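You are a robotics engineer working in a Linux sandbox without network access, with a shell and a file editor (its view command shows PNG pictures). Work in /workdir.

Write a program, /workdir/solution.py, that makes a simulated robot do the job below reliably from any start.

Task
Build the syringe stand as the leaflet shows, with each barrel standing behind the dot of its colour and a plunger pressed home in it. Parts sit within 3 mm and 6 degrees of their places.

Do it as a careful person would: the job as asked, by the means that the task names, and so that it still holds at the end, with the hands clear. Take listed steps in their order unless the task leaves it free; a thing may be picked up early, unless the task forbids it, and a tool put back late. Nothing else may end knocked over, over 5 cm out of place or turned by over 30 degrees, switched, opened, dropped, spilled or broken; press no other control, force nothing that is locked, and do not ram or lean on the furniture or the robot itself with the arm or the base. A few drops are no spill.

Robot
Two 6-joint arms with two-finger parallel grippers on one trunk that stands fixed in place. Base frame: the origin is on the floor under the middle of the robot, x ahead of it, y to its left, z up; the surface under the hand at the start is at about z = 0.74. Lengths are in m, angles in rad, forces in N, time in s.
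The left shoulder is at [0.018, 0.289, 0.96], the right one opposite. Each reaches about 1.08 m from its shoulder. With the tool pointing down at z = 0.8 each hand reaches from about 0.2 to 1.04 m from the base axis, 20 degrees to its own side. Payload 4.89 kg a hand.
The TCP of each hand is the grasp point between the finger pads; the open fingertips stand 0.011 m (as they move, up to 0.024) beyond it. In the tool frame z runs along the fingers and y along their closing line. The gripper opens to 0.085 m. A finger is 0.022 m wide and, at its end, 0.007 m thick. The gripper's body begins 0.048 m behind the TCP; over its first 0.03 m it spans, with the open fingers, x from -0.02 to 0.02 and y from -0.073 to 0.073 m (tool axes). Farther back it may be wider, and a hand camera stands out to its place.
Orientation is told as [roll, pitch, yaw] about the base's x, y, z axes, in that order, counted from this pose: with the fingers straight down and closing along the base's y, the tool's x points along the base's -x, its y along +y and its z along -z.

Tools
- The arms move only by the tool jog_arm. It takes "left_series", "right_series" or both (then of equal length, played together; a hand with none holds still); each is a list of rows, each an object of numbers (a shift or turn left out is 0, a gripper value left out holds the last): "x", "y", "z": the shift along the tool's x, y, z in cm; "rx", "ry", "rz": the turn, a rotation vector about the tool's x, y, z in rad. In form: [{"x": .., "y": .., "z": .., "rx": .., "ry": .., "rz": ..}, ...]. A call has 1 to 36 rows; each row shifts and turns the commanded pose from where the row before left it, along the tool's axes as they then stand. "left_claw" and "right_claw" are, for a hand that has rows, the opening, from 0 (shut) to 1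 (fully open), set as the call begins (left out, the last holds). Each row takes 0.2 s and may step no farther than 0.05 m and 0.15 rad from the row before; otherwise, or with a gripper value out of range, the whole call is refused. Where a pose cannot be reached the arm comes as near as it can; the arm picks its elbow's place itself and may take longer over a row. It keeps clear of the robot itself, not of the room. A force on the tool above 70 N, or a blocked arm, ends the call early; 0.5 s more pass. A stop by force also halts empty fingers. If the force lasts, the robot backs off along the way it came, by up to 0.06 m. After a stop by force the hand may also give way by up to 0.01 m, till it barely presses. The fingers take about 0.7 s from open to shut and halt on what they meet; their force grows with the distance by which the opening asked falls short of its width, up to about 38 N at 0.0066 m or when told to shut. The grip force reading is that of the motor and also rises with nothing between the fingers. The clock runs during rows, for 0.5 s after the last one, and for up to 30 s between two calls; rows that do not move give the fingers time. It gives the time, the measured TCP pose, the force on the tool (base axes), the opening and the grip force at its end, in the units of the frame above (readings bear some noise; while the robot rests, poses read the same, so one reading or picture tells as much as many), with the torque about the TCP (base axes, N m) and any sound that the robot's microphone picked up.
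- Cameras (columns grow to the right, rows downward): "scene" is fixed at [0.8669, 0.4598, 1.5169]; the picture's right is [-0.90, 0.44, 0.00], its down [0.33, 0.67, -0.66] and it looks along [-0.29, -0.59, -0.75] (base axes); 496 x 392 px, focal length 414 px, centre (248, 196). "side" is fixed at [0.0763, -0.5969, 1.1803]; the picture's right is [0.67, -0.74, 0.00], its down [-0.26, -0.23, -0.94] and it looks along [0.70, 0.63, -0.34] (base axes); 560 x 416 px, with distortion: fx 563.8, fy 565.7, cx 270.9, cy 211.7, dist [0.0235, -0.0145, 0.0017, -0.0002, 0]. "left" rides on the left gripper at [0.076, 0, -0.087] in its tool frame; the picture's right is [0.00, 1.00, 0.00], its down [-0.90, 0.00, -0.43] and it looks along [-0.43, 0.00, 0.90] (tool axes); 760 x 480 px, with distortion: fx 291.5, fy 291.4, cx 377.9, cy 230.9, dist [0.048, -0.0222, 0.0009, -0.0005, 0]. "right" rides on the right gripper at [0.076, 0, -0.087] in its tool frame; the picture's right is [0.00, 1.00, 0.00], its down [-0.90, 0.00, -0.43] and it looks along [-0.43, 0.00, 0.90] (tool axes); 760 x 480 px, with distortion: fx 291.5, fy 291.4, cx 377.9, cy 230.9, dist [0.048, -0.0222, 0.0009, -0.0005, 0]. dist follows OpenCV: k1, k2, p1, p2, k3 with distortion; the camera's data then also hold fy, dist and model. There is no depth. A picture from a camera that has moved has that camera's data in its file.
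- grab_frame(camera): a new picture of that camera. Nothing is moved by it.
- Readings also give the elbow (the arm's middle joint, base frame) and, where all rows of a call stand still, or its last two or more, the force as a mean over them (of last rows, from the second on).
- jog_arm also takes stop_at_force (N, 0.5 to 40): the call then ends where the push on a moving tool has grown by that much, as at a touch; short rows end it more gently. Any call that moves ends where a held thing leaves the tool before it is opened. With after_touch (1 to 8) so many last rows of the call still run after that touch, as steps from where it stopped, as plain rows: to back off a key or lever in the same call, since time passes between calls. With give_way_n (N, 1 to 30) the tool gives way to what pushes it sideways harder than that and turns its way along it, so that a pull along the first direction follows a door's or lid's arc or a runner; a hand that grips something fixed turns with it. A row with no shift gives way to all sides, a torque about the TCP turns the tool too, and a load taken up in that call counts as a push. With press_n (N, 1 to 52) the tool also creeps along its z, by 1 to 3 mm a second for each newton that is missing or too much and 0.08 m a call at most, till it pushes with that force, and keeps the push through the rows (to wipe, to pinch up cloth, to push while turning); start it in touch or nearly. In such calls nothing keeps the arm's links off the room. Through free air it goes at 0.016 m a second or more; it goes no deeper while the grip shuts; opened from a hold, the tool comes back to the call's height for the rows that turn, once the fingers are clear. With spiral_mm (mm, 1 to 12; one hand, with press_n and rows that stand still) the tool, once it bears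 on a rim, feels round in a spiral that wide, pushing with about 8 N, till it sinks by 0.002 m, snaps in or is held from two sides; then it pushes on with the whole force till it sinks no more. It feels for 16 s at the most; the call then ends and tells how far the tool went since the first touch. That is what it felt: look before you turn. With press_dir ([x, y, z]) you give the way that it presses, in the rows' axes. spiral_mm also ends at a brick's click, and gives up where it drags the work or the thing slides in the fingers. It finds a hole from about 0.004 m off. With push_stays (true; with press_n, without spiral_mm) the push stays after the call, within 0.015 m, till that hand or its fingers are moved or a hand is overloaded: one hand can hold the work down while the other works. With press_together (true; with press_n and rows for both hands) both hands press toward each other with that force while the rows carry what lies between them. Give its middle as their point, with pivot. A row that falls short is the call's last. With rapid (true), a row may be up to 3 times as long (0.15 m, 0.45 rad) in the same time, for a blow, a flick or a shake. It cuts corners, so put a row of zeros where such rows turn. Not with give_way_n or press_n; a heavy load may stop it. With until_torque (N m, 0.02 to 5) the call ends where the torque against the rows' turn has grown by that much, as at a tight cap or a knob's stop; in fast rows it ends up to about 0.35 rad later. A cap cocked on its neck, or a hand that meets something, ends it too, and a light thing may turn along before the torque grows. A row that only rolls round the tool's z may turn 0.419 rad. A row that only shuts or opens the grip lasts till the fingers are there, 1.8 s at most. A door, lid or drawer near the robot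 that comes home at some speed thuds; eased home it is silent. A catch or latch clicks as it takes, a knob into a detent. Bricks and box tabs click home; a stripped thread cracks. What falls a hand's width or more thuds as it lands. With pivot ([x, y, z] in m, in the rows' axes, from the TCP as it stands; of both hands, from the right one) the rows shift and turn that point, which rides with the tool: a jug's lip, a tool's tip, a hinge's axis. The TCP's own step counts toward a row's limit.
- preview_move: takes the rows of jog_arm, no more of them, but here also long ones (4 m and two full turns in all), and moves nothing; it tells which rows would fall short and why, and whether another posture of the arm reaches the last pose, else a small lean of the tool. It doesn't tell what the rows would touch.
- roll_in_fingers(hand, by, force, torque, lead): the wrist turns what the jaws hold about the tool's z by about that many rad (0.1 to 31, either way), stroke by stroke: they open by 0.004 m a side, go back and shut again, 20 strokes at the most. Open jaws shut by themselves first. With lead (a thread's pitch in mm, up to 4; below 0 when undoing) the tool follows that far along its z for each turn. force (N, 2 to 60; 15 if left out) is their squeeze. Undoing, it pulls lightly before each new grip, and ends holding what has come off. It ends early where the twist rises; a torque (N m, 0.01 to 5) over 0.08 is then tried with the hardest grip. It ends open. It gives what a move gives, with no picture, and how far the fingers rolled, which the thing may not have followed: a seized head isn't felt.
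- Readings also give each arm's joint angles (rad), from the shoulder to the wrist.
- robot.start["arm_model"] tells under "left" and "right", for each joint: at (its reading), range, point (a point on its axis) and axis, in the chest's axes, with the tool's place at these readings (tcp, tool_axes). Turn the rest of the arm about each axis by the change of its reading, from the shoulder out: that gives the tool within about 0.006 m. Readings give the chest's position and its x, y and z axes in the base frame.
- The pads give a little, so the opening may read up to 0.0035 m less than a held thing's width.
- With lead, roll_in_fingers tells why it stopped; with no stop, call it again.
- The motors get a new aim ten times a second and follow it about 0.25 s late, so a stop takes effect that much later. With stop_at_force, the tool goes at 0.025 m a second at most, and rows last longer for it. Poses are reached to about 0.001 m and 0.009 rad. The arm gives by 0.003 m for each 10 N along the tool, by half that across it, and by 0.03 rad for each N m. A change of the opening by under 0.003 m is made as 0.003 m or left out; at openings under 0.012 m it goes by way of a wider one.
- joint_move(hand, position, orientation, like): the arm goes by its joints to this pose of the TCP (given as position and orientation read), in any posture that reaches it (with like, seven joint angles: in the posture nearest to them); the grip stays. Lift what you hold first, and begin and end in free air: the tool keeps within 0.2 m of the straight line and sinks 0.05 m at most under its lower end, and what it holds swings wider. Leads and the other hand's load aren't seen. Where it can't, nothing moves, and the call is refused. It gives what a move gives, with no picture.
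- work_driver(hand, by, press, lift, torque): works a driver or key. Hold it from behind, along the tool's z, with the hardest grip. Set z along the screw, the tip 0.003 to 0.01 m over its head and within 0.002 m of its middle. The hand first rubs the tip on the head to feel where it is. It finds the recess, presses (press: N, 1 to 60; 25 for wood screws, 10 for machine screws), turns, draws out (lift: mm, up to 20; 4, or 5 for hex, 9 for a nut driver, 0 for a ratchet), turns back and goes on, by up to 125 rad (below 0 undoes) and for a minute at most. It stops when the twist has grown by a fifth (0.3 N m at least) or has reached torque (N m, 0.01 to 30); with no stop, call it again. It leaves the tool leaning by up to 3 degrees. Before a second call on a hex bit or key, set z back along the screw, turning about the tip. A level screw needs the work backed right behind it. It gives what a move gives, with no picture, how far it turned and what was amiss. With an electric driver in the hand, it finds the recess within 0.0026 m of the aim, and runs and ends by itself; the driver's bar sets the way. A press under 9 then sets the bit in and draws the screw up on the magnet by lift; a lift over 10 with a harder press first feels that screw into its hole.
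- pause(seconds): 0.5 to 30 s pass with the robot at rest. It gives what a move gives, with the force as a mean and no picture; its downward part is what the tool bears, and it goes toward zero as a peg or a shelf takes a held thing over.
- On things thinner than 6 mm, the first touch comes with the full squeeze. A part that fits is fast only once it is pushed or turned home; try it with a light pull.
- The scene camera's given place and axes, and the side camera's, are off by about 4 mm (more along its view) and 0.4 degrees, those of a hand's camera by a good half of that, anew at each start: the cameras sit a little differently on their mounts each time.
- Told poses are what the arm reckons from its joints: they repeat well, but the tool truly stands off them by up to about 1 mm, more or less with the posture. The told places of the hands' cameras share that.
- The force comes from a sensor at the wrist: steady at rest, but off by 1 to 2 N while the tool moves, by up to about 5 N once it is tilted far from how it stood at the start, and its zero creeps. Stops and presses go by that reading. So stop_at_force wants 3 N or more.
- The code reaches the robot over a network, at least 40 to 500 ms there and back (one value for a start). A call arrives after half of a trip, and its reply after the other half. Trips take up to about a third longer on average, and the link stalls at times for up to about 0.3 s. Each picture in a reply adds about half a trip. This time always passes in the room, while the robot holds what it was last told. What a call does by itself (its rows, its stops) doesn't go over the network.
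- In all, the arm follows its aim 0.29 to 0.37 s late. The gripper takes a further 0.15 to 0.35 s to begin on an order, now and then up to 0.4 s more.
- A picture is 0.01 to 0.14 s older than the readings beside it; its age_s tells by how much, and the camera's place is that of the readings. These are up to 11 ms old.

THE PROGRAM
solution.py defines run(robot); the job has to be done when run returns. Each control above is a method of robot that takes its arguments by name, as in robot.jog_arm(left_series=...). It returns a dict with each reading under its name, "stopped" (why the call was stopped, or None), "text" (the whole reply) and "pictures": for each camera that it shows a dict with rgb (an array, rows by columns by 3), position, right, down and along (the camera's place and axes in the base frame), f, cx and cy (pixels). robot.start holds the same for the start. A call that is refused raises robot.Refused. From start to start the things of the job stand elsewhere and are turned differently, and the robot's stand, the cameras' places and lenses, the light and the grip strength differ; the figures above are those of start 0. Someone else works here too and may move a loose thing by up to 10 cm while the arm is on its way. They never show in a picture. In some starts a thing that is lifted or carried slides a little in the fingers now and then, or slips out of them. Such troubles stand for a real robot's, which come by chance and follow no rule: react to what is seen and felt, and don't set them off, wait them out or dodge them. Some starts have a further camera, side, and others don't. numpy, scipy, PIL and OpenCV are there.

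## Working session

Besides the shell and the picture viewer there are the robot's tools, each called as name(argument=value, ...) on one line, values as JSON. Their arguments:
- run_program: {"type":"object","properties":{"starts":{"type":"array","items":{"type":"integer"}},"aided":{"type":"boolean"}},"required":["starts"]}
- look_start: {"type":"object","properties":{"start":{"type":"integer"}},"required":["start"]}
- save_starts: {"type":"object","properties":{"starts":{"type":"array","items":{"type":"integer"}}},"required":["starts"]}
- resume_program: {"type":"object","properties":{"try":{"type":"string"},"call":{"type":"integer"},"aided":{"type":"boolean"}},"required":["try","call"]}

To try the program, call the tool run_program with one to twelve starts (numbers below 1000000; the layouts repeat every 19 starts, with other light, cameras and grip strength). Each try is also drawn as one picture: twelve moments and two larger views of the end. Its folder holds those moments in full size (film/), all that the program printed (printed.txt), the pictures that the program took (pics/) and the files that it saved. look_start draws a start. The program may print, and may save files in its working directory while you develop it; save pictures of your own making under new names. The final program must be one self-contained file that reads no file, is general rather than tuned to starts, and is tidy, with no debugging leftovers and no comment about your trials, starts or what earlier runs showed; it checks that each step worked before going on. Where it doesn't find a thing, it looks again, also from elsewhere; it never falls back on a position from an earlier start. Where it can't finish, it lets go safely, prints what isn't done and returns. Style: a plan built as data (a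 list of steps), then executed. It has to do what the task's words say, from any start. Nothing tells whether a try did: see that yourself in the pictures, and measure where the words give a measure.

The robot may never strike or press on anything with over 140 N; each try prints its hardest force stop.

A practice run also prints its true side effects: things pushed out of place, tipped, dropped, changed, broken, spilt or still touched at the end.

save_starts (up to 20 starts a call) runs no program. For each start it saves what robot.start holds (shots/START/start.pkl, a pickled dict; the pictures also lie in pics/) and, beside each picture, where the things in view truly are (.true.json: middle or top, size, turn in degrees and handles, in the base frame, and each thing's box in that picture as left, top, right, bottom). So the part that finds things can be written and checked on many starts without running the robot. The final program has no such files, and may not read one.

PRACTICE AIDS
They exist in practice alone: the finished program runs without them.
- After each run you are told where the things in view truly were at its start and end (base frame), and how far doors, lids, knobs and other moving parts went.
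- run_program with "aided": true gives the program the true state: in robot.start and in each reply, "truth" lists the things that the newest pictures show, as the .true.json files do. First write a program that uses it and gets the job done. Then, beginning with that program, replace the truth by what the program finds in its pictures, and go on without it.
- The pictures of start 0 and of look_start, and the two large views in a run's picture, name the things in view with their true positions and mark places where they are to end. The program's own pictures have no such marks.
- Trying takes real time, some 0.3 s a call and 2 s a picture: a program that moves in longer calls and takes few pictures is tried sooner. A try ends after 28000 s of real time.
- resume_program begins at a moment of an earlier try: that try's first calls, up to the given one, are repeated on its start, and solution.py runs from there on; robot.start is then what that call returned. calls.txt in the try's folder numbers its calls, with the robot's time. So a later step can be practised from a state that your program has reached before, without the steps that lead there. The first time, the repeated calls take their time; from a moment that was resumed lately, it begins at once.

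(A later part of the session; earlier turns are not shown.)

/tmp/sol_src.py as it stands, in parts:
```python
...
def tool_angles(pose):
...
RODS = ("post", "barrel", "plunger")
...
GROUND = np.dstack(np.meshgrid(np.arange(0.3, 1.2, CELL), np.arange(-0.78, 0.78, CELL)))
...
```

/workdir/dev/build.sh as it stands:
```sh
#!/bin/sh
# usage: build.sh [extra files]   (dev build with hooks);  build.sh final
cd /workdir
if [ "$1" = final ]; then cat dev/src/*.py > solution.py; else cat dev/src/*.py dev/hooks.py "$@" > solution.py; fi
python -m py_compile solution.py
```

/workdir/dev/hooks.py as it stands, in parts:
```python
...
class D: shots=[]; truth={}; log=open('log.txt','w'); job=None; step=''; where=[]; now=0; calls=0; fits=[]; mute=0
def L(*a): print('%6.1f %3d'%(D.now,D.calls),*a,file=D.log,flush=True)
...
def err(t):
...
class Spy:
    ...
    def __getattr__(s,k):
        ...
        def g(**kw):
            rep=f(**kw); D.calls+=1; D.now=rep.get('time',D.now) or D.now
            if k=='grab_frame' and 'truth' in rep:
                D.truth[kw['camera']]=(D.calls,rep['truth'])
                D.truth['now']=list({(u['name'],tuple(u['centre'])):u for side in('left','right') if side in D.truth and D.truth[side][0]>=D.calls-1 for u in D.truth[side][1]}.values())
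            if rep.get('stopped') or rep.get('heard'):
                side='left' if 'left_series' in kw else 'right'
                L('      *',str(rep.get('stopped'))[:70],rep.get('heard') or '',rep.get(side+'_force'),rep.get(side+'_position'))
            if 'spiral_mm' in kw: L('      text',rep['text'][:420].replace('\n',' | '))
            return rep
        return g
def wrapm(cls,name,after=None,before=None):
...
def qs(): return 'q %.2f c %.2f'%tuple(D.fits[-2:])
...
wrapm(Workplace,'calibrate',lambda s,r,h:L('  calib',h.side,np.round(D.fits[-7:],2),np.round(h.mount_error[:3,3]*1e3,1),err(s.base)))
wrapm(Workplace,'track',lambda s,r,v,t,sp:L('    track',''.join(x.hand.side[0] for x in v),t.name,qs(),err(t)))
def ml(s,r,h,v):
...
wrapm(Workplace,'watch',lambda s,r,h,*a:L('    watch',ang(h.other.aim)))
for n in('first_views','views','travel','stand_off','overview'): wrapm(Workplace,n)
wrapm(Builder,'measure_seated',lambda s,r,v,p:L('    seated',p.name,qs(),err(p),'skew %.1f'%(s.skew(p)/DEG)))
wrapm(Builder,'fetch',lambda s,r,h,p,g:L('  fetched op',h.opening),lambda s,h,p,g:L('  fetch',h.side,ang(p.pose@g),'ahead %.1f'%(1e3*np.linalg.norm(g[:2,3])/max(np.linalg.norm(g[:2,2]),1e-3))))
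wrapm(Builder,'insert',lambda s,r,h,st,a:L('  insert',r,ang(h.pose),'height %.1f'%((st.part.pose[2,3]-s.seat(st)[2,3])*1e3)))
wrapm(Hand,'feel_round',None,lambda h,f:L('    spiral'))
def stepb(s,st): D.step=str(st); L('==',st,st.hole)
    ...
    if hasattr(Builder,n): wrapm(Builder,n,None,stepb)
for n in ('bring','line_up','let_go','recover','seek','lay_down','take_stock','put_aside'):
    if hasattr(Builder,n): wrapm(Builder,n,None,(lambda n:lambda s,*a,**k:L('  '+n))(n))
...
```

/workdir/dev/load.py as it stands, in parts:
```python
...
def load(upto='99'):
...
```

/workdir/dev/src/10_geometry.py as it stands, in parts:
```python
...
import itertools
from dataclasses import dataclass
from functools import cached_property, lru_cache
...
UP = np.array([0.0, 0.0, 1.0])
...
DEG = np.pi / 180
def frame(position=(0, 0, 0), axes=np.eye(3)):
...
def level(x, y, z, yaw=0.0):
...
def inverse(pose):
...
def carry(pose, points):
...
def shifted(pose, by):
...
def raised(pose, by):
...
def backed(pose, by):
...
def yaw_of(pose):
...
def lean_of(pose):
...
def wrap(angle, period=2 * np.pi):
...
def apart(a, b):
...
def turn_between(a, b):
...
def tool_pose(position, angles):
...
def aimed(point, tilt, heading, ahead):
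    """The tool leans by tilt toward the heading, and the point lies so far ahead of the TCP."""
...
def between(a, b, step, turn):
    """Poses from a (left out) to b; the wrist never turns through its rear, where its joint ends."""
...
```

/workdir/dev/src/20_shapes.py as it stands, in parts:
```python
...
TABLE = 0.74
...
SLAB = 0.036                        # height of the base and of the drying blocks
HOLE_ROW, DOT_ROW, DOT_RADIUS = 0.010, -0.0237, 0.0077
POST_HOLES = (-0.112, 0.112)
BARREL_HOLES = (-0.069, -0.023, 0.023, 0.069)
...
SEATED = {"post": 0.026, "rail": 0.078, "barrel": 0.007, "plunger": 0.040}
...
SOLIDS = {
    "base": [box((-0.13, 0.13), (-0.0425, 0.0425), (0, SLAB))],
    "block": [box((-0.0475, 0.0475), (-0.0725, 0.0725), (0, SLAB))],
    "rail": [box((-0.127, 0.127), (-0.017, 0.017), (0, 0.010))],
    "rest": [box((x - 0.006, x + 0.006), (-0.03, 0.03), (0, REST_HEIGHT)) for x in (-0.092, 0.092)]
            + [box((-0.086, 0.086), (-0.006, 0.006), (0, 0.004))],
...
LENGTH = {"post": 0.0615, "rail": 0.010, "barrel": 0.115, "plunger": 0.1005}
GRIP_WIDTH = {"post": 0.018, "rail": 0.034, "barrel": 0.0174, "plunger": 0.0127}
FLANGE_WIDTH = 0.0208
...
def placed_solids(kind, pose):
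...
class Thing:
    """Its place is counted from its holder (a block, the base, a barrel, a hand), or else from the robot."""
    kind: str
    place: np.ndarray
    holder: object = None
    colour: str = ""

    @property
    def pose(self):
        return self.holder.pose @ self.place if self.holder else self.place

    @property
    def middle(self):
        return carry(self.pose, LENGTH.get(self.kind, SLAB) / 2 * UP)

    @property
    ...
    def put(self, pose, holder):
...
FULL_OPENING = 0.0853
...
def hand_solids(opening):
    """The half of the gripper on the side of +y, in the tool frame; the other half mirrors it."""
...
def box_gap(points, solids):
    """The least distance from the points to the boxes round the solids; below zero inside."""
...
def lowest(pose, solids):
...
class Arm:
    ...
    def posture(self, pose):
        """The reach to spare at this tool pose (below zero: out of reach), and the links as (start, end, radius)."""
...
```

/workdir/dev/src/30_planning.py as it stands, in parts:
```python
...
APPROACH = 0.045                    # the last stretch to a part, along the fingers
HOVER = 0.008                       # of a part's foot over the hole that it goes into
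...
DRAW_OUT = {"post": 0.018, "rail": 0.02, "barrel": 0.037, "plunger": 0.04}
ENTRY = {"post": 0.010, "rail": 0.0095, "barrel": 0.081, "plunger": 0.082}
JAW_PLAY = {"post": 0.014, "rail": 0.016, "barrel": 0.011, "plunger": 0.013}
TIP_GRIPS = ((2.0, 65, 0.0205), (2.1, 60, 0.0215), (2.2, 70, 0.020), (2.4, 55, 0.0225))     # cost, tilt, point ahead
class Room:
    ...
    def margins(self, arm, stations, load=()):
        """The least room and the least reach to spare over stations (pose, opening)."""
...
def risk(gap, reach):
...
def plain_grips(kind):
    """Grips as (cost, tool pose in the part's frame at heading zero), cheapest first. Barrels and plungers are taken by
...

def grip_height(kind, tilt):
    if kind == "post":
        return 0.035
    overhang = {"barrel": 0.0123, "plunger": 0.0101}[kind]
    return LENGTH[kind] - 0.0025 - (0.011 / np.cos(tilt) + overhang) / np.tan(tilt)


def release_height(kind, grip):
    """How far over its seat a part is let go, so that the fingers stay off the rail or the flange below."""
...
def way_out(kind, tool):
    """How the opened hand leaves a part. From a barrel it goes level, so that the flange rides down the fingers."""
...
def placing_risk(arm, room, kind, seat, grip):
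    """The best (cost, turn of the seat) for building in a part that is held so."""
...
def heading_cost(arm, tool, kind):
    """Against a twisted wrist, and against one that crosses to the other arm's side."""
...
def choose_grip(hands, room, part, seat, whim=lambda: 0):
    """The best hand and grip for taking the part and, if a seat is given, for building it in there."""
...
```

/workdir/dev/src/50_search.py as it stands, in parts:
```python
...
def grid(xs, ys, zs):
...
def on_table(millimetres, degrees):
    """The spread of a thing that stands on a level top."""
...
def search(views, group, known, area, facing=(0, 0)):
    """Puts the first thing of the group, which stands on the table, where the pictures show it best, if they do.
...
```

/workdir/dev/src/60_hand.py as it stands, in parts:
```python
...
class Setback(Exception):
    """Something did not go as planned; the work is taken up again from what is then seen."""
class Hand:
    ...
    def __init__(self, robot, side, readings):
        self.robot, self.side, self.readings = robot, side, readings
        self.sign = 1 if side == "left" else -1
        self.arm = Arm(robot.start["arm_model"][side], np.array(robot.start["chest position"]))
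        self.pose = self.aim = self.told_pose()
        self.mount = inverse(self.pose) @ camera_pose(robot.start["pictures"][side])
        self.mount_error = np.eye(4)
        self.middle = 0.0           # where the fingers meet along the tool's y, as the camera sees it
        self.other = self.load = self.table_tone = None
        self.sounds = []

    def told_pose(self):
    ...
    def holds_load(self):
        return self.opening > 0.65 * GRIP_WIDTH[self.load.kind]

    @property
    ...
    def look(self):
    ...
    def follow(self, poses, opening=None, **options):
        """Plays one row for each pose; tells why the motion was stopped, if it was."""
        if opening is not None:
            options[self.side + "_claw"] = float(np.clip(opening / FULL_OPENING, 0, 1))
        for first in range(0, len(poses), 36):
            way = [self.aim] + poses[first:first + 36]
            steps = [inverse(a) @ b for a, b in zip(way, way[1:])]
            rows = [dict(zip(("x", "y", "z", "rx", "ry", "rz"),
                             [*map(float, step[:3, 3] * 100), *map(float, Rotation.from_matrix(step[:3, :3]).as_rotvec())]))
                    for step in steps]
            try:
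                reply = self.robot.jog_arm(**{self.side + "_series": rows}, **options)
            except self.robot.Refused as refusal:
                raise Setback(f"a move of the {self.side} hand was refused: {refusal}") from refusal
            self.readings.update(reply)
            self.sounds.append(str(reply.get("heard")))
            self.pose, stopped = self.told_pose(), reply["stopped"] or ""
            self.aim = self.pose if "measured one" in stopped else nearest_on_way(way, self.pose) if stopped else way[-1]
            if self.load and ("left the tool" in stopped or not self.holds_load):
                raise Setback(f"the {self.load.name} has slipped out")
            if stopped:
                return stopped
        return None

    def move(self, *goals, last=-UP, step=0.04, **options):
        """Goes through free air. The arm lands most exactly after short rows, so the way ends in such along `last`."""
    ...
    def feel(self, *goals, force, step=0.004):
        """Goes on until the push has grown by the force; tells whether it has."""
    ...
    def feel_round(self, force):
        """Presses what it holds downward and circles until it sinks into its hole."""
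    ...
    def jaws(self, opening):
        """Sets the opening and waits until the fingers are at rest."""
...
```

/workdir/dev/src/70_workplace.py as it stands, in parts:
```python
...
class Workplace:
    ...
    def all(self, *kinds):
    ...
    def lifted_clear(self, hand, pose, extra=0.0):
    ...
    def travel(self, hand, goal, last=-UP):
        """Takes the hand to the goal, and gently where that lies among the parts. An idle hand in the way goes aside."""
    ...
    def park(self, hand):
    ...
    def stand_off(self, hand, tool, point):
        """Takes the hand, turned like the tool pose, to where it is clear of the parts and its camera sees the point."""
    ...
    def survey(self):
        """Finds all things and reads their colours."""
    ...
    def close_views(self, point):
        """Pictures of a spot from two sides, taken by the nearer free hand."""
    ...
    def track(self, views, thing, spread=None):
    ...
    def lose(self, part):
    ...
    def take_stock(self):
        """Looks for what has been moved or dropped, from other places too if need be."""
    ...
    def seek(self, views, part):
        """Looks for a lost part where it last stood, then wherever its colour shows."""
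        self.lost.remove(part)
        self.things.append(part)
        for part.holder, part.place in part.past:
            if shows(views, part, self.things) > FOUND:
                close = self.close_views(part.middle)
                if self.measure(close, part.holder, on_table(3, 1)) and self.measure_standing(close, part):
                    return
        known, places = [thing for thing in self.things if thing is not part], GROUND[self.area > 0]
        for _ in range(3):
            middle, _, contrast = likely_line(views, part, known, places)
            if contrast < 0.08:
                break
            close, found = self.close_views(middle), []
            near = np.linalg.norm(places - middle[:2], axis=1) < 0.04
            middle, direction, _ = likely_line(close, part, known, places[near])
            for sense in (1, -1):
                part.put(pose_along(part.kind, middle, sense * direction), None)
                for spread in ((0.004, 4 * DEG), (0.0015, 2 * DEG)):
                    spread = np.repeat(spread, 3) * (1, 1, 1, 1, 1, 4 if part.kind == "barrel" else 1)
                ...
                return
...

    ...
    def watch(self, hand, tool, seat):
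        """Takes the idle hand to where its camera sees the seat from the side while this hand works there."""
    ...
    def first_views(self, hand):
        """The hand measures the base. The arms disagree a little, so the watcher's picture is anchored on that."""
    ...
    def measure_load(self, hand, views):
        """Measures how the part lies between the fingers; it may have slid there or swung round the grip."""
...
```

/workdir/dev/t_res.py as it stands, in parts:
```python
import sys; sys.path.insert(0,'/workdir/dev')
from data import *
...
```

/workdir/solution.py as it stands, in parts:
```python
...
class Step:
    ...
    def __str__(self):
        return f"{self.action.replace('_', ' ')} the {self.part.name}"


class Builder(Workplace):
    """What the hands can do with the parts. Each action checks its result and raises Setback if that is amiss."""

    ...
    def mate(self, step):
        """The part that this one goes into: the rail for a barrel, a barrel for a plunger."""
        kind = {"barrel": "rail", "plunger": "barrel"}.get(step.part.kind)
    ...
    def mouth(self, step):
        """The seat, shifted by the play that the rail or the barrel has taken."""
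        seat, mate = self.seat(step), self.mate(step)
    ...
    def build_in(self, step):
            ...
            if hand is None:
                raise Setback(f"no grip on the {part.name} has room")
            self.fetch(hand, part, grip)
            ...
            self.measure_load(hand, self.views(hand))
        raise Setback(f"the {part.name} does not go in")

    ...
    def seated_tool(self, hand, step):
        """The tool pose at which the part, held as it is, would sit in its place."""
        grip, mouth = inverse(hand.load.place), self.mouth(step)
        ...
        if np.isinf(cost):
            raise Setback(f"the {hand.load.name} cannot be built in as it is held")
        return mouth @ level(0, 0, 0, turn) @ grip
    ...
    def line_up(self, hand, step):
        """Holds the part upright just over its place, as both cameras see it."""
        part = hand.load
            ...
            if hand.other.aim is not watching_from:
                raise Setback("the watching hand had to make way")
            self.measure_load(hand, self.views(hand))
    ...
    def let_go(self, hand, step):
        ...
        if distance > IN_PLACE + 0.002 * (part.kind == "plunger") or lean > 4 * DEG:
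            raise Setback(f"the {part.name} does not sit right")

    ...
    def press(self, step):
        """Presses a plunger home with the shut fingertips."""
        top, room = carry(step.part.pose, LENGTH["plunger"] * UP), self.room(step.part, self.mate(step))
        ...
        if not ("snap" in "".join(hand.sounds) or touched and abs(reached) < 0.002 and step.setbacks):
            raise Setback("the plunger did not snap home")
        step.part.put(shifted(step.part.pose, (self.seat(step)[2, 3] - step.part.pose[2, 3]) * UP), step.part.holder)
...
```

```bash
cd /workdir && cat > dev/ed.py <<'EOF'
def edit(p,*pairs):
    p='/workdir/dev/'+p; s=open(p).read()
    for a,b in pairs:
        assert s.count(a)>=1,(p,a)
        s=s.replace(a,b)
    open(p,'w').write(s)
def span(p,a,b,new):
    p='/workdir/dev/'+p; s=open(p).read(); i=s.index(a); j=s.index(b,i) if b else len(s)
    open(p,'w').write(s[:i]+new+s[j:])
EOF
cat > dev/src/80_job.py <<'EOF'
# ---------------------------------------------------------------------------------------------------- the skills

SQUARE = 3.5 * DEG                  # how far a flange may be turned from the line of the rail
PRESS_POINT = (0.010, 0, 0.0235)    # the edge of the shut fingertips, in the tool frame


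@dataclass(eq=False)
class Step:
    """Something to do with a part whose seat lies so far along the base, once some other steps are done."""
    action: str
    part: Thing
    hole: float = 0.0
    after: tuple = ()
    done: bool = False
    setbacks: int = 0

    def __str__(self):
        return f"{self.action.replace('_', ' ')} the {self.part.name}"


class Builder(Workplace):
    """What the hands can do with the parts. Each action checks its result and raises Setback if that is amiss."""

    def __init__(self, robot):
        super().__init__(robot)
        self.chance = np.random.default_rng(0)

    def whim(self, step):
        """A random cost, so that a step that has failed is tried in another way."""
        return self.chance.uniform(0, 0.4 * step.setbacks)

    def seat(self, step):
        return self.base.pose @ level(step.hole, HOLE_ROW, SEATED[step.part.kind])

    def mate(self, step):
        """The part that this one goes into: the rail for a barrel, a barrel for a plunger."""
        return step.after[0].part if step.part.kind in ("barrel", "plunger") else None

    def mouth(self, step):
        """The seat, shifted by the play that the rail or the barrel has taken."""
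        seat, mate = self.seat(step), self.mate(step)
        if mate is None:
            return seat
        if mate.kind == "barrel":
            offset = carry(mate.pose, LENGTH["barrel"] * UP) - seat[:3, 3]
        else:
            offset = min(carry(mate.pose, grid(BARREL_HOLES, [0], [0])) - seat[:3, 3], key=np.linalg.norm) / 2
        return shifted(seat, offset * (1, 1, 0))

    def offset(self, step):
        """How far the part is beside its place, and how far over it."""
        offset = step.part.middle - carry(self.seat(step), LENGTH[step.part.kind] / 2 * UP)
        return np.hypot(*offset[:2]), offset[2]

    def sits(self, step):
        """Whether the part is in its place; a plunger may still stand high."""
        beside, over = self.offset(step)
        tilt = (1.5 if step.part.kind == "rail" else 4) * DEG
        return beside < 0.0035 and (over < 0.003 or step.part.kind == "plunger") and lean_of(step.part.pose) < tilt

    def skew(self, part):
        return wrap(yaw_of(part.pose) - yaw_of(self.base.pose), np.pi)

    # ------------------------------------------------------------------------------------------------ taking and leaving

    def take_hold(self, hand, part, grip, width, squeeze):
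        """Looks at the part from above and from close by, and shuts the fingers on it."""
        stand = part.holder if part.holder and part.holder.kind != "rest" else part
        self.stand_off(hand, part.pose @ grip, np.r_[part.middle[:2], min(part.middle[2], TABLE + SLAB)])
        hand.jaws(width + JAW_PLAY[part.kind])
        views = [hand.look()]
        self.track(views, stand, on_table(4, 1.5 if stand.kind not in RODS else 5))
        self.travel(hand, backed(part.pose @ grip, APPROACH), last=(part.pose @ grip)[:3, 2])
        views.append(hand.look())
        self.track(views[1:], stand, on_table(1, 0.3 if stand.kind not in RODS else 2))
        if stand is not part:
            self.track(views, part)
        tool = part.pose @ grip @ frame((0, -hand.middle, 0))
        blocked = hand.feel(backed(tool, APPROACH - 0.005), tool, force=5) and apart(hand.pose, tool) > 0.004
        if not blocked:
            hand.jaws(max(0, width - squeeze))
        if blocked or abs(hand.opening - width) > 0.3 * min(width, squeeze + 0.001, 0.015):
            hand.jaws(width + JAW_PLAY[part.kind])
            hand.move(backed(tool, APPROACH), last=-tool[:3, 2], step=0.01)
            self.lose(part)
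            raise Setback(f"the fingers {'met something on their way to' if blocked else 'did not close on'} the {part.name}")

    def fetch(self, hand, part, grip):
        self.take_hold(hand, part, grip, GRIP_WIDTH[part.kind], FULL_OPENING)
        out = part.pose[:3, 2] if lean_of(part.pose) < 30 * DEG else UP
        depth = (ENTRY if part.holder is self.base else DRAW_OUT)[part.kind]
        part.stands = [(part.holder, part.place)] if part.holder and part.holder.kind != "rest" else []
        part.put(part.pose, hand)
        hand.load = part
        hand.move(shifted(hand.aim, (depth + 0.01) * out), last=out, step=0.015)

    def release(self, hand, pose, holder, way):
        part, hand.load = hand.load, None
        hand.jaws(GRIP_WIDTH[part.kind] + 0.7 * JAW_PLAY[part.kind])
        part.put(pose, holder)
        hand.move(*way, last=-hand.aim[:3, 2], step=0.006)

    def lay_down(self, hand, step):
        """Lays the part on a free spot of the table, from where it can be taken up in a better way."""
        part, room = hand.load, self.room(hand.load)
        length = part.place[:3, 0 if part.kind == "rail" else 2]
        spots = GROUND[::20, ::20][cv2.erode(self.area, np.ones((61, 61)), borderValue=0)[::20, ::20] > 0]
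        options = []
        for spot, heading in itertools.product(spots, range(-120, 121, 30)):
            tool = tool_pose((*spot, 0), (0, np.arctan(length[2] / length[0]), heading * DEG))
            tool = raised(tool, TABLE + 0.003 - lowest(tool, hand_solids(round(hand.opening, 3)) + hand.load_solids))
            free = box_gap(room.points * (1, 1, 0) + TABLE * UP, placed_solids(part.kind, tool @ part.place))
            if free > 0.03 and hand.arm.posture(tool)[0] > 0.03:
                cost = heading_cost(hand.arm, tool, part.kind) + 2 * apart(tool, hand.aim) - 15 * min(free, 0.1)
                options.append((cost + self.whim(step), tool))
        for _, tool in sorted(options, key=lambda option: option[0])[:12]:
            lying = Thing(part.kind, tool @ part.place)
            lying.place = raised(lying.pose, TABLE - lowest(lying.pose, SOLIDS[part.kind]))
            if np.isfinite(risk(*room.margins(hand.arm, [(tool, 0.03), (raised(tool, 0.04), 0.03)]))):
                options.insert(0, (None, tool))
                if choose_grip(self.hands, room, lying, self.seat(step))[0]:
                    break
        else:
            raise Setback(f"there is no good place for the {part.name} on the table")
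        self.travel(hand, raised(tool, 0.01))
        hand.feel(raised(tool, -0.008), force=3, step=0.002)
        part.stands = []
        self.release(hand, lying.pose, None, [backed(raised(hand.aim, 0.002), APPROACH)])
        self.lose(part)
        self.seek(self.close_views(lying.middle), part)

    # ------------------------------------------------------------------------------------------------ building in

    def build_in(self, step):
        part = step.part
        if part.holder is self.base and part not in self.lost and self.sits(step):
            return
        hand = self.pick_up(step)
        self.bring(hand, step)
        for attempt in range(4):
            self.line_up(hand, step)
            if self.insert(hand, step, attempt):
                return self.let_go(hand, step)
            hand.move(raised(hand.aim, ENTRY[part.kind] + HOVER - self.offset(step)[1]), last=UP, step=0.015)
            self.measure_load(hand, self.views(hand))
        raise Setback(f"the {part.name} does not go in")

    def pick_up(self, step):
        """Gets the part into a hand, held so that it can be built in."""
        part = step.part
        if part.holder in self.hands and part not in self.lost:
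            if step.setbacks % 3 and self.seated_tool(part.holder, step, required=False) is not None:
                return part.holder
            self.lay_down(part.holder, step)
        for _ in range(2):
            if part in self.lost:
                raise Setback(f"the {part.name} cannot be found")
            hand, grip = choose_grip(self.hands, self.room(part), part, self.seat(step), lambda: self.whim(step))
            if hand:
                self.fetch(hand, part, grip)
                return hand
            hand, grip = choose_grip(self.hands, self.room(part), part, None, lambda: self.whim(step))
            if hand:
                self.fetch(hand, part, grip)
                self.lay_down(hand, step)
        raise Setback(f"no grip on the {part.name} has room")

    def seated_tool(self, hand, step, required=True):
        """The tool pose at which the part, held as it is, would sit in its place."""
        grip, mouth = inverse(hand.load.place), self.mouth(step)
        cost, turn = placing_risk(hand.arm, self.room(hand.load), hand.load.kind, mouth, grip)
        if np.isfinite(cost):
            return mouth @ level(0, 0, 0, turn) @ grip
        if required:
            raise Setback(f"the {hand.load.name} cannot be built in as it is held")

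    def bring(self, hand, step):
        tool = self.seated_tool(hand, step)
        step.part.stands.append((self.base, inverse(self.base.pose) @ tool @ step.part.place))
        self.stand_off(hand, tool, np.r_[self.seat(step)[:2, 3], TABLE + SLAB])
        self.watch(hand, tool, self.seat(step))
        views = self.first_views(hand)
        if self.mate(step):
            self.track(views, self.mate(step))
        self.measure_load(hand, views)

    def line_up(self, hand, step):
        """Holds the part upright just over its place, as both cameras see it."""
        for attempt in range(4):
            hover = raised(self.seated_tool(hand, step), ENTRY[step.part.kind] + HOVER)
            if attempt and apart(hover, hand.pose) < 0.003 and turn_between(hover, hand.pose) < 0.6 * (1 + attempt) * DEG:
                return
            watching_from = hand.other.aim
            self.travel(hand, hover)
            if hand.other.aim is not watching_from:
                raise Setback("the watching hand had to make way")
            self.measure_load(hand, self.views(hand))

    def insert(self, hand, step, attempt):
        """Lowers the part into its place; tells whether it went in far enough to be let go. A post and the rail are
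        set right down; the others drop the last bit, since the fingers have no room lower down."""
        part, drops = hand.load, step.part.kind in ("barrel", "plunger")
        height = release_height(part.kind, inverse(part.place))
        aside = (self.mouth(step)[:3, 3] - carry(part.pose, 0.029 * (part.kind == "barrel") * UP)) * (1, 1, 0)
        goal = shifted(hand.aim, aside + (height - self.offset(step)[1] - 0.003 * (not drops)) * UP)
        if not hand.feel(shifted(hand.aim, aside - 0.003 * UP), goal, force=4, step=0.0025) and drops:
            return True
        if part.kind == "post" and self.offset(step)[1] > 0.003:
            hand.feel(goal, force=11, step=0.0006)
        if self.offset(step)[1] > height + 0.003 and (part.kind == "post" or attempt > 1):
            hand.feel_round(8 if part.kind == "post" else 4)
        self.measure_load(hand, self.views(hand))
        beside, over = self.offset(step)
        return beside < 0.005 and over < height + (0.008 if drops else 0.003)

    def let_go(self, hand, step):
        part = hand.load
        pose = self.mouth(step) @ level(0, 0, 0, yaw_of(part.pose) - yaw_of(self.base.pose))
        self.release(hand, pose, self.base, way_out(part.kind, hand.aim))
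        self.track(self.views(hand), part)
        if not self.sits(step):
            self.lose(part)
            raise Setback(f"the {part.name} does not sit right")

    # ------------------------------------------------------------------------------------------------ finishing

    def inspect(self, step):
        """Looks at the stand from above and measures the barrels and plungers in it."""
        views = self.close_views(carry(self.base.pose, (0, HOLE_ROW, 0.07)))
        self.track(views, self.base, on_table(4, 1.5))
        for part in self.all("barrel", "plunger"):
            if part.holder is self.base:
                self.track(views, part)

    def square(self, step):
        """Takes a barrel by its flange and turns it until that lies along the rail."""
        part = step.part
        if abs(self.skew(part)) < SQUARE:
            return
        room = self.room(*(thing for thing in self.all("barrel", "plunger") if apart(thing.pose, part.pose) < 0.04))
        wide, options = FLANGE_WIDTH + JAW_PLAY["barrel"], []
        for hand, tilt, turn in itertools.product(self.hands, range(-45, 46, 15), (0, np.pi)):
            grip = aimed((0, 0, LENGTH["barrel"] - 0.001), tilt * DEG, turn, 0.012)
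            tools = [part.pose @ level(0, 0, 0, -share * self.skew(part)) @ grip for share in (0, 0.5, 1)]
            stations = [(backed(tool, back), wide) for tool in tools for back in (0, APPROACH)]
            cost = abs(tilt) / 40 + heading_cost(hand.arm, tools[0], "rail") + risk(*room.margins(hand.arm, stations))
            options.append((cost + self.whim(step), hand, grip))
        cost, hand, grip = min(options, key=lambda option: option[0])
        if np.isinf(cost):
            raise Setback(f"no grip on the flange of the {part.name} has room")
        self.take_hold(hand, part, grip, FLANGE_WIDTH, 0.004)
        turned = part.pose @ level(0, 0, 0, -self.skew(part))
        hand.feel(turned @ inverse(part.pose) @ hand.aim, force=8)
        hand.jaws(wide)
        part.put(turned, self.base)
        hand.move(backed(hand.aim, APPROACH), last=-hand.aim[:3, 2], step=0.01)
        self.inspect(step)
        if abs(self.skew(part)) > SQUARE:
            raise Setback(f"the flange of the {part.name} is still askew")

    def press(self, step):
        """Presses a plunger home with the shut fingertips."""
        top, room = carry(step.part.pose, LENGTH["plunger"] * UP), self.room(step.part, step.after[0].after[0].part)
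        options = []
        for hand, tilt, heading in itertools.product(self.hands, (30, 40, 20), range(-60, 61, 15)):
            tool = aimed(top, tilt * DEG, heading * DEG, 0) @ frame(np.negative(PRESS_POINT))
            cost = (abs(tilt - 30) / 30 + heading_cost(hand.arm, tool, "plunger") + 2 * abs(top[1] - hand.arm.shoulder[1])
                    + risk(*room.margins(hand.arm, [(tool, 0.0), (raised(tool, 0.03), 0.0)])))
            options.append((cost + self.whim(step), hand, tool))
        _, hand, tool = min(options, key=lambda option: option[0])
        grip = inverse(step.part.pose) @ tool
        self.stand_off(hand, tool, np.r_[top[:2], TABLE + SLAB])
        self.track([hand.look()], self.base, on_table(4, 1.5))
        hand.jaws(0)
        tool = step.part.pose @ grip @ frame((0, -hand.middle, 0))
        self.travel(hand, raised(tool, 0.008))
        hand.sounds.clear()
        touched = hand.feel(raised(tool, -0.005 - max(0.003, self.offset(step)[1])), force=16 + 4 * step.setbacks, step=0.001)
        over = carry(hand.pose, PRESS_POINT)[2] - self.seat(step)[2, 3] - LENGTH["plunger"]
        hand.move(raised(hand.aim, 0.025), last=UP)
        if not ("snap" in "".join(hand.sounds) or touched and abs(over) < 0.002 and step.setbacks > 1):
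            raise Setback("the plunger did not snap home")
        step.part.put(raised(step.part.pose, -self.offset(step)[1]), self.base)

    # ------------------------------------------------------------------------------------------------ setbacks

    def get_clear(self):
        """Lifts both hands from among the parts and takes them aside."""
        for hand in self.hands:
            if hand.load and not hand.holds_load:
                hand.load.put(hand.load.pose, None)
                self.lose(hand.load)
                hand.load = None
            if self.lifted_clear(hand, hand.aim)[2, 3] > hand.aim[2, 3] + 0.002:
                hand.follow(between(hand.aim, self.lifted_clear(hand, hand.aim), 0.015, 0.1))
        for hand in sorted(self.hands, key=lambda hand: hand.load is not None):
            self.park(hand)

    def recover(self):
        for _ in range(3):
            try:
                self.get_clear()
                return self.take_stock()
            except Setback as setback:
                print(f"Setback while looking round: {setback}.")


EOF
cat > dev/src/90_plan.py <<'EOF'
# ---------------------------------------------------------------------------------------------------- the plan

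MOST_SETBACKS = 8                   # at any one step


def make_plan(builder):
    """The steps in the leaflet's order. Parts that stand in front in their block are taken first."""
    def right_to_left(holes):
        return sorted(holes, key=lambda x: carry(builder.base.pose, (x, 0, 0))[1])

    posts = sorted(builder.all("post"), key=lambda post: post.pose[1, 3])
    posts = [Step("build_in", post, hole) for post, hole in zip(posts, right_to_left(POST_HOLES))]
    rail = Step("build_in", builder.all("rail")[0], after=tuple(posts))
    barrels = sorted(builder.all("barrel"), key=lambda barrel: barrel.place[1, 3])
    barrels = {builder.holes[barrel.colour]: Step("build_in", barrel, builder.holes[barrel.colour], (rail,)) for barrel in barrels}
    plungers = sorted(builder.all("plunger"), key=lambda plunger: (plunger.holder.pose[1, 3], plunger.place[1, 3]))
    holes = np.array(right_to_left(BARREL_HOLES))[[1, 0, 2, 3]]
    plungers = [Step("build_in", plunger, hole, (barrels[hole],)) for plunger, hole in zip(plungers, holes)]

    def truing():
        return [Step("inspect", builder.base, after=(rail,))] + [Step("square", s.part, s.hole, (s,)) for s in barrels.values()]

    return [*posts, rail, *barrels.values(), *truing(), *plungers, *(Step("press", s.part, s.hole, (s,)) for s in plungers), *truing()]


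def next_step(plan, hands):
    """The first step that can be done. Among its like, one whose part is in a hand or that has failed less comes first."""
    ready = [step for step in plan if not step.done and step.setbacks < MOST_SETBACKS and all(s.done for s in step.after)]
    alike = itertools.takewhile(lambda step: (step.action, step.part.kind) == (ready[0].action, ready[0].part.kind), ready)
    return min(alike, key=lambda step: (step.part.holder not in hands, step.setbacks // 2), default=None)


def reopen(plan, builder):
    """Steps whose part is out of its place have to be done again, and so has all that follows from them."""
    for step in plan:
        if step.action == "build_in" and (step.part in builder.lost or step.part.holder is not builder.base):
            step.done = False
        step.done &= all(other.done for other in step.after)


def run(robot):
    builder = Builder(robot)
    builder.survey()
    plan = make_plan(builder)
    while step := next_step(plan, builder.hands):
        try:
            getattr(builder, step.action)(step)
            step.done = True
        except Setback as setback:
            print(f"Setback while trying to {step}: {setback}.")
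            step.setbacks += 1
            builder.recover()
            reopen(plan, builder)
    builder.get_clear()
    print("Not done: " + ", ".join(str(step) for step in plan if not step.done) if not all(step.done for step in plan) else "The stand is built.")
EOF
python - <<'EOF'
import sys; sys.path.insert(0,'/workdir/dev')
from ed import *
edit('src/10_geometry.py',('import dataclass','import dataclass, field'))
edit('src/20_shapes.py',('''    colour: str = ""
''','''    colour: str = ""
    stands: list = field(default_factory=list)      # the holders and places that it may have dropped into
'''))
edit('src/70_workplace.py',('''        for part.holder, part.place in part.past:
''','''        stands, part.stands = [(part.holder, part.place)] * (part.holder in self.all("base", "block")) + part.stands, []
        for holder, place in stands:
            part.holder, part.place = holder, place
'''))
edit('src/60_hand.py',('''        return self.opening > 0.65 * GRIP_WIDTH[self.load.kind]
''','''        return self.opening > 0.65 * GRIP_WIDTH[self.load.kind] and not self.slipped
'''),('''            if self.load and ("left the tool" in stopped or not self.holds_load):
''','''            self.slipped = "left the tool" in stopped
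            if self.load and not self.holds_load:
'''),('''        self.sounds = []
''','''        self.sounds, self.slipped = [], False
'''))
edit('hooks.py',("wrapm(Builder,'measure_seated',lambda s,r,v,p:L('    seated',p.name,qs(),err(p),'skew %.1f'%(s.skew(p)/DEG)))\n",""),
("wrapm(Workplace,'track',lambda s,r,v,t,sp:L('    track',''.join(x.hand.side[0] for x in v),t.name,qs(),err(t)))",
 "wrapm(Workplace,'measure',lambda s,r,v,t,*a:L('    track',''.join(x.hand.side[0] for x in v),t.name,qs(),err(t),'skew %.1f'%(s.skew(t)/DEG) if t.kind=='barrel' and t.holder is s.base else '','' if r else 'MISSING'))\nwrapm(Workplace,'track')"),
("wrapm(Builder,'fetch',lambda s,r,h,p,g:L('  fetched op',h.opening),lambda s,h,p,g:L(","wrapm(Builder,'take_hold',lambda s,r,h,p,g,*a:L('  fetched op',h.opening),lambda s,h,p,g,*a:L("),
("for n in('first_views','views','travel','stand_off','overview')","wrapm(Workplace,'seek',lambda s,r,v,p:L('  sought',p.name,'LOST' if p in s.lost else err(p),np.round(p.middle,3),np.round(D.fits[-6:],2)))\nfor n in('first_views','views','travel','stand_off','overview','close_views')"),
("'recover','seek','lay_down'","'recover','lay_down'"),
("str(rep.get('stopped'))[:70]","str(rep.get('stopped'))[15:].replace('the force on the tool changed by as much as','F')[:130]"),
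("            if 'spiral_mm' in kw: L('      text',rep['text'][:420].replace('\\n',' | '))\n",""),
("wrapm(Hand,'feel_round'","""_ll=likely_line
def likely_line(*a):
    r=_ll(*a); L('    line',np.round(r[0],3),np.round(r[1],2),'%.2f'%r[2]); return r
wrapm(Hand,'feel_round'"""))
EOF
dev/build.sh && cat dev/t_plan.py dev/t_search.py
```

```text
import os; os.environ['UPTO']='99'
from data import *
import time
class R: pass
def fake(s):
    r=R(); r.start=start(s); b=Builder(r); b.things=world(s); b.base=b.things[0]; b.holes=dict(zip(COLOURS,BARREL_HOLES)); b.things[1].put(b.things[1].pose,b.things[2])
    LE={4:(.99,-.04,-92),5:(.81,.2,-84),7:(.89,.06,-79),8:(.86,.06,-93),9:(1.07,-.1,-91),10:(.93,-.11,-111),11:(.99,0,-95),12:(1.07,.02,-76),13:(1.07,.07,-89)}
    if s in LE: b.things.append(Thing('leaflet',level(*LE[s][:2],TABLE,LE[s][2]*DEG)))
    b.moves=0; yc=np.mean([t.pose[1,3] for t in b.all('block')]); b.sides=(yc-.73,yc+.73)
    def follow(h,poses,opening=None,**o):
        h.pose=h.aim=poses[-1]; b.moves+=1
        if opening is not None: h.readings[h.side+'_opening']=max(opening,GRIP_WIDTH[b.kind]) if not opening else opening; h.readings[h.side+'_gripper_force']=30
    for h in b.hands: h.follow=follow.__get__(h); h.look=lambda:None; h.aim=h.pose=mirrored(h,*OVERVIEWS[0][1])
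    b.track=lambda *a:None; b.first_views=b.views=lambda h:None; b.measure_load=lambda *a:None; b.measure_seated=lambda *a:True
    return b
if __name__=='__main__':
  for s in map(int,sys.argv[1:]):
    b=fake(s); t0=time.time(); out=[]; mid=carry(b.base.pose,SLAB*UP)
    for h in b.hands:
        for tilt,heading in CALIBRATION:
            try: b.stand_off(h,mirrored(h,mid*(1,h.sign,1),tilt,heading),mid)
            except Setback as e: out.append('CAL %s'%e)
    for st in make_plan(b):
        p=st.part; b.kind=p.kind
        try:
            if st.action=='press': st.setbacks=0; b.press(st)
            elif st.action=='build_in':
                c,h,g=choose_grip(b.hands,b.room(p),p,b.seat(st))
                if h is None: raise Setback('NONE')
                a=tool_angles(p.pose@g)/DEG; b.fetch(h,p,g); b.bring(h,st); b.line_up(h,st); b.insert(h,st,0); a2=tool_angles(h.aim)/DEG; w=tool_angles(h.other.aim)/DEG
                out.append('%s%.1f t%.0f %.0f>%.0f w%.0f/%.0f'%(h.side[0],c,-a[1],a[2],a2[2],w[2]-a2[2],100*np.linalg.norm((h.other.aim@h.other.mount)[:3,3]-np.r_[b.seat(st)[:2,3],.85]))); b.let_go(h,st)
        except Setback as e:
            if 'snap' in str(e): continue
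            out.append('!!%s %s'%(st,e)); p.put(b.seat(st),b.base)
            for h in b.hands: h.load=None; h.aim=h.pose=mirrored(h,*PARKED[0])
    print(s,'%.0fs'%(time.time()-t0),b.moves,'|'.join(out),flush=True)
from data import *
import time
def err(p,t,period=2*np.pi): return '%4.1f %5.1f'%(apart(p,t.pose)*1e3,wrap(yaw_of(p)-yaw_of(t.pose),period)/DEG)
def test(V,th,tag):
    t0=time.time(); area=table_top(V); out=tag; known=[]; bar=[]
    for kind in('base','block','block','rest','leaflet'):
        t=Thing(kind,np.eye(4)); T=[u for u in th if u.kind==kind]
        G=[t]+([Thing(k,level(x,y,z,a),t) for k,x,y,z,a in BLOCK_SLOTS] if kind=='block' else [Thing('rail',level(0,0,REST_HEIGHT),t)] if kind=='rest' else [])
        m=search(V,G,known,area); known+=G; p=t.pose
        out+=' | %s %.2f '%(kind[:2],m)+(err(p,min(T,key=lambda u:apart(u.pose,p)),np.pi if kind=='rest' else 2*np.pi) if T else '(%.2f %.2f %d)'%(*p[:2,3],yaw_of(p)/DEG))
    c,q=best_match(dot_colours(V,known[0],known)); B=[t for t in known if t.kind=='barrel']
    c2,q2=best_match(np.array([[shows(V,b,known,c) for c in COLOURS] for b in B]))
    print(out,''.join(x[0] for x in c),'%.2f'%q,''.join(x[0] for x in c2),'%.2f'%q2,'%.1fs'%(time.time()-t0))
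for s in range(4,14):
    V,H=run_views(f'014_start{s}'); test(V,world(s),f'{s:2}')
for s in range(20,39,3): test(start_views(s),world(s),'%2d'%s)
```

```bash
cd /workdir && python - <<'EOF'
import sys; sys.path.insert(0,'/workdir/dev')
from ed import *
edit('src/80_job.py',('def take_hold(self, hand, part, grip, width, squeeze):','def take_hold(self, hand, part, grip, width):'),
('''            hand.jaws(max(0, width - squeeze))
        if blocked or abs(hand.opening - width) > 0.3 * min(width, squeeze + 0.001, 0.015):
''','''            hand.jaws(0)
        if blocked or abs(hand.opening - width) > 0.004:
            if hand.opening < 0.004:
                part.put(part.pose, None)
'''),('GRIP_WIDTH[part.kind], FULL_OPENING)','GRIP_WIDTH[part.kind])'),('FLANGE_WIDTH, 0.004)','FLANGE_WIDTH)'))
span('src/80_job.py','        for _, tool in sorted(options, key=lambda option: option[0])[:12]','        self.travel(hand, raised(tool, 0.01))','''        tools = [tool for _, tool in sorted(options, key=lambda option: option[0])[:40]
                 if np.isfinite(risk(*room.margins(hand.arm, [(tool, 0.03), (raised(tool, 0.04), 0.03)])))]
        if not tools:
            raise Setback(f"there is no place for the {part.name} on the table")

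        def lying(tool):
            return Thing(part.kind, raised(tool @ part.place, TABLE - lowest(tool @ part.place, SOLIDS[part.kind])))

        tool = next((tool for tool in tools[:12] if choose_grip(self.hands, room, lying(tool), self.seat(step))[0]), tools[0])
''')
edit('src/80_job.py',('self.release(hand, lying.pose, None,','self.release(hand, lying(tool).pose, None,'),('self.close_views(lying.middle)','self.close_views(part.middle)'))
span('src/90_plan.py','def run(robot)',None,'''def attempt(what, action, *arguments):
    try:
        action(*arguments)
    except Setback as setback:
        print(f"Setback while trying to {what}: {setback}.")
        return False
    return True


def run(robot):
    builder = Builder(robot)
    if not any(attempt("find the parts", builder.survey) for _ in range(4)):
        print("Nothing is done: the parts were not found.")
        return
    plan = make_plan(builder)
    while step := next_step(plan, builder.hands):
        step.done = attempt(step, getattr(builder, step.action), step)
        if not step.done:
            step.setbacks += 1
            any(attempt("look round", builder.recover) for _ in range(3))
            reopen(plan, builder)
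        if step.setbacks == MOST_SETBACKS and step.part.holder in builder.hands:
            attempt(f"lay down the {step.part.name}", builder.lay_down, step.part.holder, step)
    attempt("take the hands away", builder.get_clear)
    undone = [str(step) for step in plan if not step.done]
    print("Not done: " + ", ".join(undone) + "." if undone else "The stand is built.")
''')
span('src/80_job.py','    def recover(self):',None,'''    def recover(self):
        self.get_clear()
        self.take_stock()


''')
edit('t_plan.py',("b.track=lambda *a:None;","b.track=lambda *a:None; b.area=np.uint8((GROUND[...,0]>.4)&(GROUND[...,0]<1.15)&(abs(GROUND[...,1]-yc)<.65));"),
("c,h,g=choose_grip","c=0; h,g=choose_grip"),("            elif st.action=='build_in':","""            elif st.action=='inspect': b.inspect(st)
            elif st.action=='square':
                p.put(p.pose@level(0,0,0,np.random.choice([-12,12])*DEG),b.base); b.kind='post'; b.square(st)
            elif st.action=='build_in':"""))
edit('t_search.py',("m=search(V,G,known,area)","m=search(V,G,known,area,(kind=='leaflet',0))"))
EOF
dev/build.sh && cd dev && (python t_plan.py 0 1 12 9 > /tmp/p1.txt 2>&1 & python t_search.py 2>&1 | cut -c1-200 | head -10; wait; cut -c1-700 /tmp/p1.txt)
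```

```text
 4 | ba 1.00  4.8  -0.1 | bl 1.00  5.1   0.1 | bl 1.00  4.1   0.3 | re 1.00  1.8  -0.2 | le 1.00 (0.99 -0.04 -92) rygb 0.66 rgby 0.86 23.0s
 5 | ba 1.00  2.2   0.1 | bl 1.00  3.7   0.4 | bl 1.00  5.5   0.4 | re 1.00  2.0  -0.1 | le 1.00 (0.81 0.20 -84) rygb 0.77 byrg 0.75 24.1s
 6 | ba 1.00  5.7  -0.2 | bl 1.00  6.2   0.4 | bl 1.00  2.5   0.3 | re 1.00  3.5   0.0 | le 1.00  5.0   0.5 rygb 0.61 byrg 0.71 24.7s
 7 | ba 1.00  3.7  -0.6 | bl 1.00  3.4   0.5 | bl 1.00  3.3  -0.6 | re 1.00  1.6   0.2 | le 1.00 (0.89 0.06 -79) rygb 0.73 rgby 0.89 24.1s
 8 | ba 1.00  4.0   0.2 | bl 1.00  3.7  -0.1 | bl 1.00  3.9   0.2 | re 1.00  4.0   0.5 | le 1.00 (0.86 0.06 -93) rygb 0.83 byrg 0.63 22.4s
 9 | ba 1.00  2.0   0.5 | bl 1.00  8.2  -0.2 | bl 1.00  4.0  -0.2 | re 1.00  2.9  -0.7 | le 1.00 (1.07 -0.10 -91) rygb 0.31 rgby 0.79 20.1s
10 | ba 1.00  3.6  -0.0 | bl 1.00  3.4   0.4 | bl 1.00  3.2  -0.0 | re 1.00  3.5   0.1 | le 1.00 (0.93 -0.11 -111) rygb 0.80 byrg 0.72 21.4s
11 | ba 1.00  3.1   0.2 | bl 1.00  1.7  -0.1 | bl 1.00  3.6   0.3 | re 1.00  2.8   0.9 | le 1.00 (0.99 -0.00 -95) rygb 0.60 rgby 0.74 21.7s
12 | ba 1.00  6.8  -0.3 | bl 1.00  8.2   0.0 | bl 1.00  6.4   0.3 | re 1.00  5.9   0.0 | le 1.00 (1.07 0.02 -76) rygb 0.42 byrg 0.75 22.2s
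13 | ba 1.00  1.6   0.2 | bl 1.00  5.1   0.4 | bl 1.00  2.2  -0.4 | re 1.00  2.2   0.7 | le 1.00 (1.07 0.07 -89) rygb 0.19 rgby 0.84 22.2s
0 26s 301 r0.0 t30 9>12 w-102/39|l0.0 t30 -18>-18 w108/39|r0.0 t-0 95>102 w-207/39|l0.0 t45 27>-78 w93/39|r0.0 t45 69>-33 w-72/39|l0.0 t40 27>12 w93/39|r0.0 t40 24>12 w-102/39|r0.0 t50 9>12 w-87/39|r0.0 t50 9>12 w-87/43|l0.0 t45 -3>-3 w108/39|l0.0 t45 -3>-3 w108/42
1 27s 294 r0.0 t30 14>2 w-92/39|l0.0 t30 -6>-13 w103/39|l0.0 t-0 -105>-73 w118/47|l0.0 t50 24>-43 w88/39|r0.0 t50 -1>92 w-92/39|l0.0 t40 -6>17 w73/39|r0.0 t40 14>17 w-92/39|r0.0 t50 14>17 w-92/39|r0.0 t50 14>17 w-92/43|l0.0 t45 -6>2 w88/39|l0.0 t45 -6>2 w88/42
12 24s 242 r0.0 t30 -2>6 w-81/39|l0.0 t30 -7>6 w69/39|l0.0 t30 -62>-84 w114/39|l0.0 t50 38>-39 w84/39|r0.0 t50 80>-1 w-74/39|l0.0 t40 -7>6 w69/39|r0.0 t40 -2>6 w-81/39|!!square the blue barrel no grip on the flange of the blue barrel has room|!!square the yellow barrel no grip on the flange of the yellow barrel has room|r0.0 t50 13>6 w-81/39|r0.0 t50 -2>6 w-81/43|l0.0 t50 -7>6 w69/39|l0.0 t50 -7>6 w69/42|!!square the blue barrel no grip on the flange of the blue barrel has room|!!square the yellow barrel no grip on the flange of the yellow barrel has room|!!square the green barrel no grip on the flange of the green barrel has room
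9 31s 296 r0.0 t30 4>13 w-88/39|l0.0 t30 -18>-17 w107/39|r0.0 t15 -69>88 w-133/39|l0.0 t45 42>-62 w107/39|r0.0 t45 26>80 w-95/39|l0.0 t40 12>-2 w92/39|r0.0 t40 34>-2 w-88/39|r0.0 t50 4>-2 w-88/43|r0.0 t50 4>-2 w-88/46|l0.0 t45 -3>-17 w92/39|l0.0 t50 -3>-2 w77/43
```

```bash
cd /workdir && python - <<'EOF'
import sys; sys.path.insert(0,'/workdir/dev')
from ed import *
span('src/80_job.py','    def square(self, step):','        turned = part.pose','''    def square(self, step):
        """Turns a barrel until its flange lies along the rail."""
        part = step.part
        if abs(self.skew(part)) < SQUARE:
            return
        room = self.room(*(thing for thing in self.all("barrel", "plunger") if apart(thing.pose, part.pose) < 0.04))
        options = []
        for hand, (cost, grip, width) in itertools.product(self.hands, turning_grips()):
            tools = [part.pose @ level(0, 0, 0, -share * self.skew(part)) @ grip for share in (0, 0.5, 1)]
            stations = [(backed(tool, back), width + JAW_PLAY["barrel"]) for tool in tools for back in (0, APPROACH)]
            cost += heading_cost(hand.arm, tools[0], "rail") + risk(*room.margins(hand.arm, stations + [(tools[0], width)]))
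            options.append((cost + self.whim(step), hand, grip, width))
        cost, hand, grip, width = min(options, key=lambda option: option[0])
        if np.isinf(cost):
            raise Setback(f"no grip on the {part.name} has room")
        self.take_hold(hand, part, grip, width)
''')
edit('src/80_job.py',('        hand.jaws(wide)\n','        hand.jaws(width + JAW_PLAY["barrel"])\n'))
edit('src/30_planning.py',('def grip_height(kind, tilt):','''def turning_grips():
    """Grips as (cost, tool pose, width) on a barrel in the stand: from above across its flange, else on its shaft."""
    return ([(abs(tilt) / 40, aimed((0, 0, LENGTH["barrel"] - 0.001), tilt * DEG, turn, 0.012), FLANGE_WIDTH)
             for tilt in range(-45, 46, 15) for turn in (0, np.pi)]
            + [(cost, level(0, 0, 0, turn * DEG) @ grip, GRIP_WIDTH["barrel"])
               for cost, grip in plain_grips("barrel")[-len(TIP_GRIPS):] for turn in range(0, 360, 15)])


def grip_height(kind, tilt):'''))
edit('t_plan.py',("b.kind='post'; b.square(st)","b.kind='post'; th=b.take_hold; b.take_hold=lambda h,p,g,w:(out.append('sq%s%.0f t%.0f'%(h.side[0],w*1e3,-tool_angles(p.pose@g)[1]/DEG)),th(h,p,g,w)); b.square(st); b.take_hold=th"))
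EOF
dev/build.sh && cd dev && (python t_plan.py 12 2 3 4 5 6 7 8 > /tmp/p1.txt 2>&1 & python t_plan.py 10 11 13 14 15 16 17 18 > /tmp/p2.txt 2>&1; wait; cat /tmp/p1.txt /tmp/p2.txt | sed 's/|*[lr]0.0 t[^|]*//g' | cut -c1-400)
```

```text
12 29s 304 |sqr17 t70|sql21 t30|sql21 t30|sqr17 t70|sqr17 t70|sql21 t30|sqr17 t70|sqr17 t70
2 27s 294 |sql21 t15|sql21 t-0|sql21 t-0|sql21 t15|sql21 t15|sql21 t-0|sql21 t-0|sql21 t15
3 29s 294 |sql21 t-0|sql21 t-0|sql21 t-0|sql21 t-0|sql21 t-0|sql21 t-0|sql21 t-0|sql21 t-0
4 27s 294 |sql21 t30|sql21 t-0|sql21 t15|sql21 t15|sql21 t15|sql21 t-0|sql21 t15|sql21 t15
5 31s 297 |sqr21 t-0|sql21 t-0|sql21 t-0|sqr21 t-0|sql21 t-0|sql21 t-0|sql21 t-0|sql21 t-0
6 33s 299 |sqr21 t-0|sqr21 t-0|sql21 t-0|sql21 t-0|sqr21 t-0|sqr21 t-0|sql21 t-0|sql21 t-0
7 30s 296 |sqr21 t-0|sql21 t-0|sql21 t-0|sql21 t-0|sql21 t-0|sql21 t-0|sql21 t-0|sql21 t-0
8 30s 295 |sql21 t-0|sql21 t-0|sql21 t-0|sql21 t-0|sqr21 t-0|sql21 t-0|sql21 t-0|sql21 t-0
10 32s 299 |sqr21 t-0|sqr21 t-0|sql21 t-0|sqr21 t-0|sqr21 t-0|sqr21 t-0|sql21 t-0|sqr21 t-0
11 33s 299 |sqr21 t15|sqr21 t30|sql21 t30|sql21 t30|sqr21 t15|sql21 t30|sqr21 t15|sqr21 t15
13 28s 296 |sql21 t30|sql21 t15|sql21 t15|sql21 t30|sqr17 t70|sql21 t15|sql21 t15|sql21 t30
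14 30s 295 |sql21 t-0|sql21 t-0|sql21 t-0|sql21 t-0|sqr21 t-0|sql21 t-0|sql21 t-0|sql21 t-0
15 32s 301 |sqr21 t-0|sql21 t-0|sqr21 t-0|sqr21 t-0|sqr21 t-0|sql21 t-0|sqr21 t-0|sqr21 t-0
16 32s 302 |sql21 t-0|sqr21 t-0|sql21 t-0|sql21 t-0|sql21 t-0|sqr21 t-0|sql21 t-0|sql21 t-0
17 31s 294 |sqr21 t-0|sqr21 t-0|sqr21 t-0|sqr21 t-0|sqr21 t-0|sqr21 t-0|sqr21 t-0|sqr21 t-0
18 30s 303 |sql21 t-0|sqr21 t-0|sql21 t-0|sql21 t-0|sql21 t-0|sqr21 t-0|sql21 t-0|sql21 t-0
```

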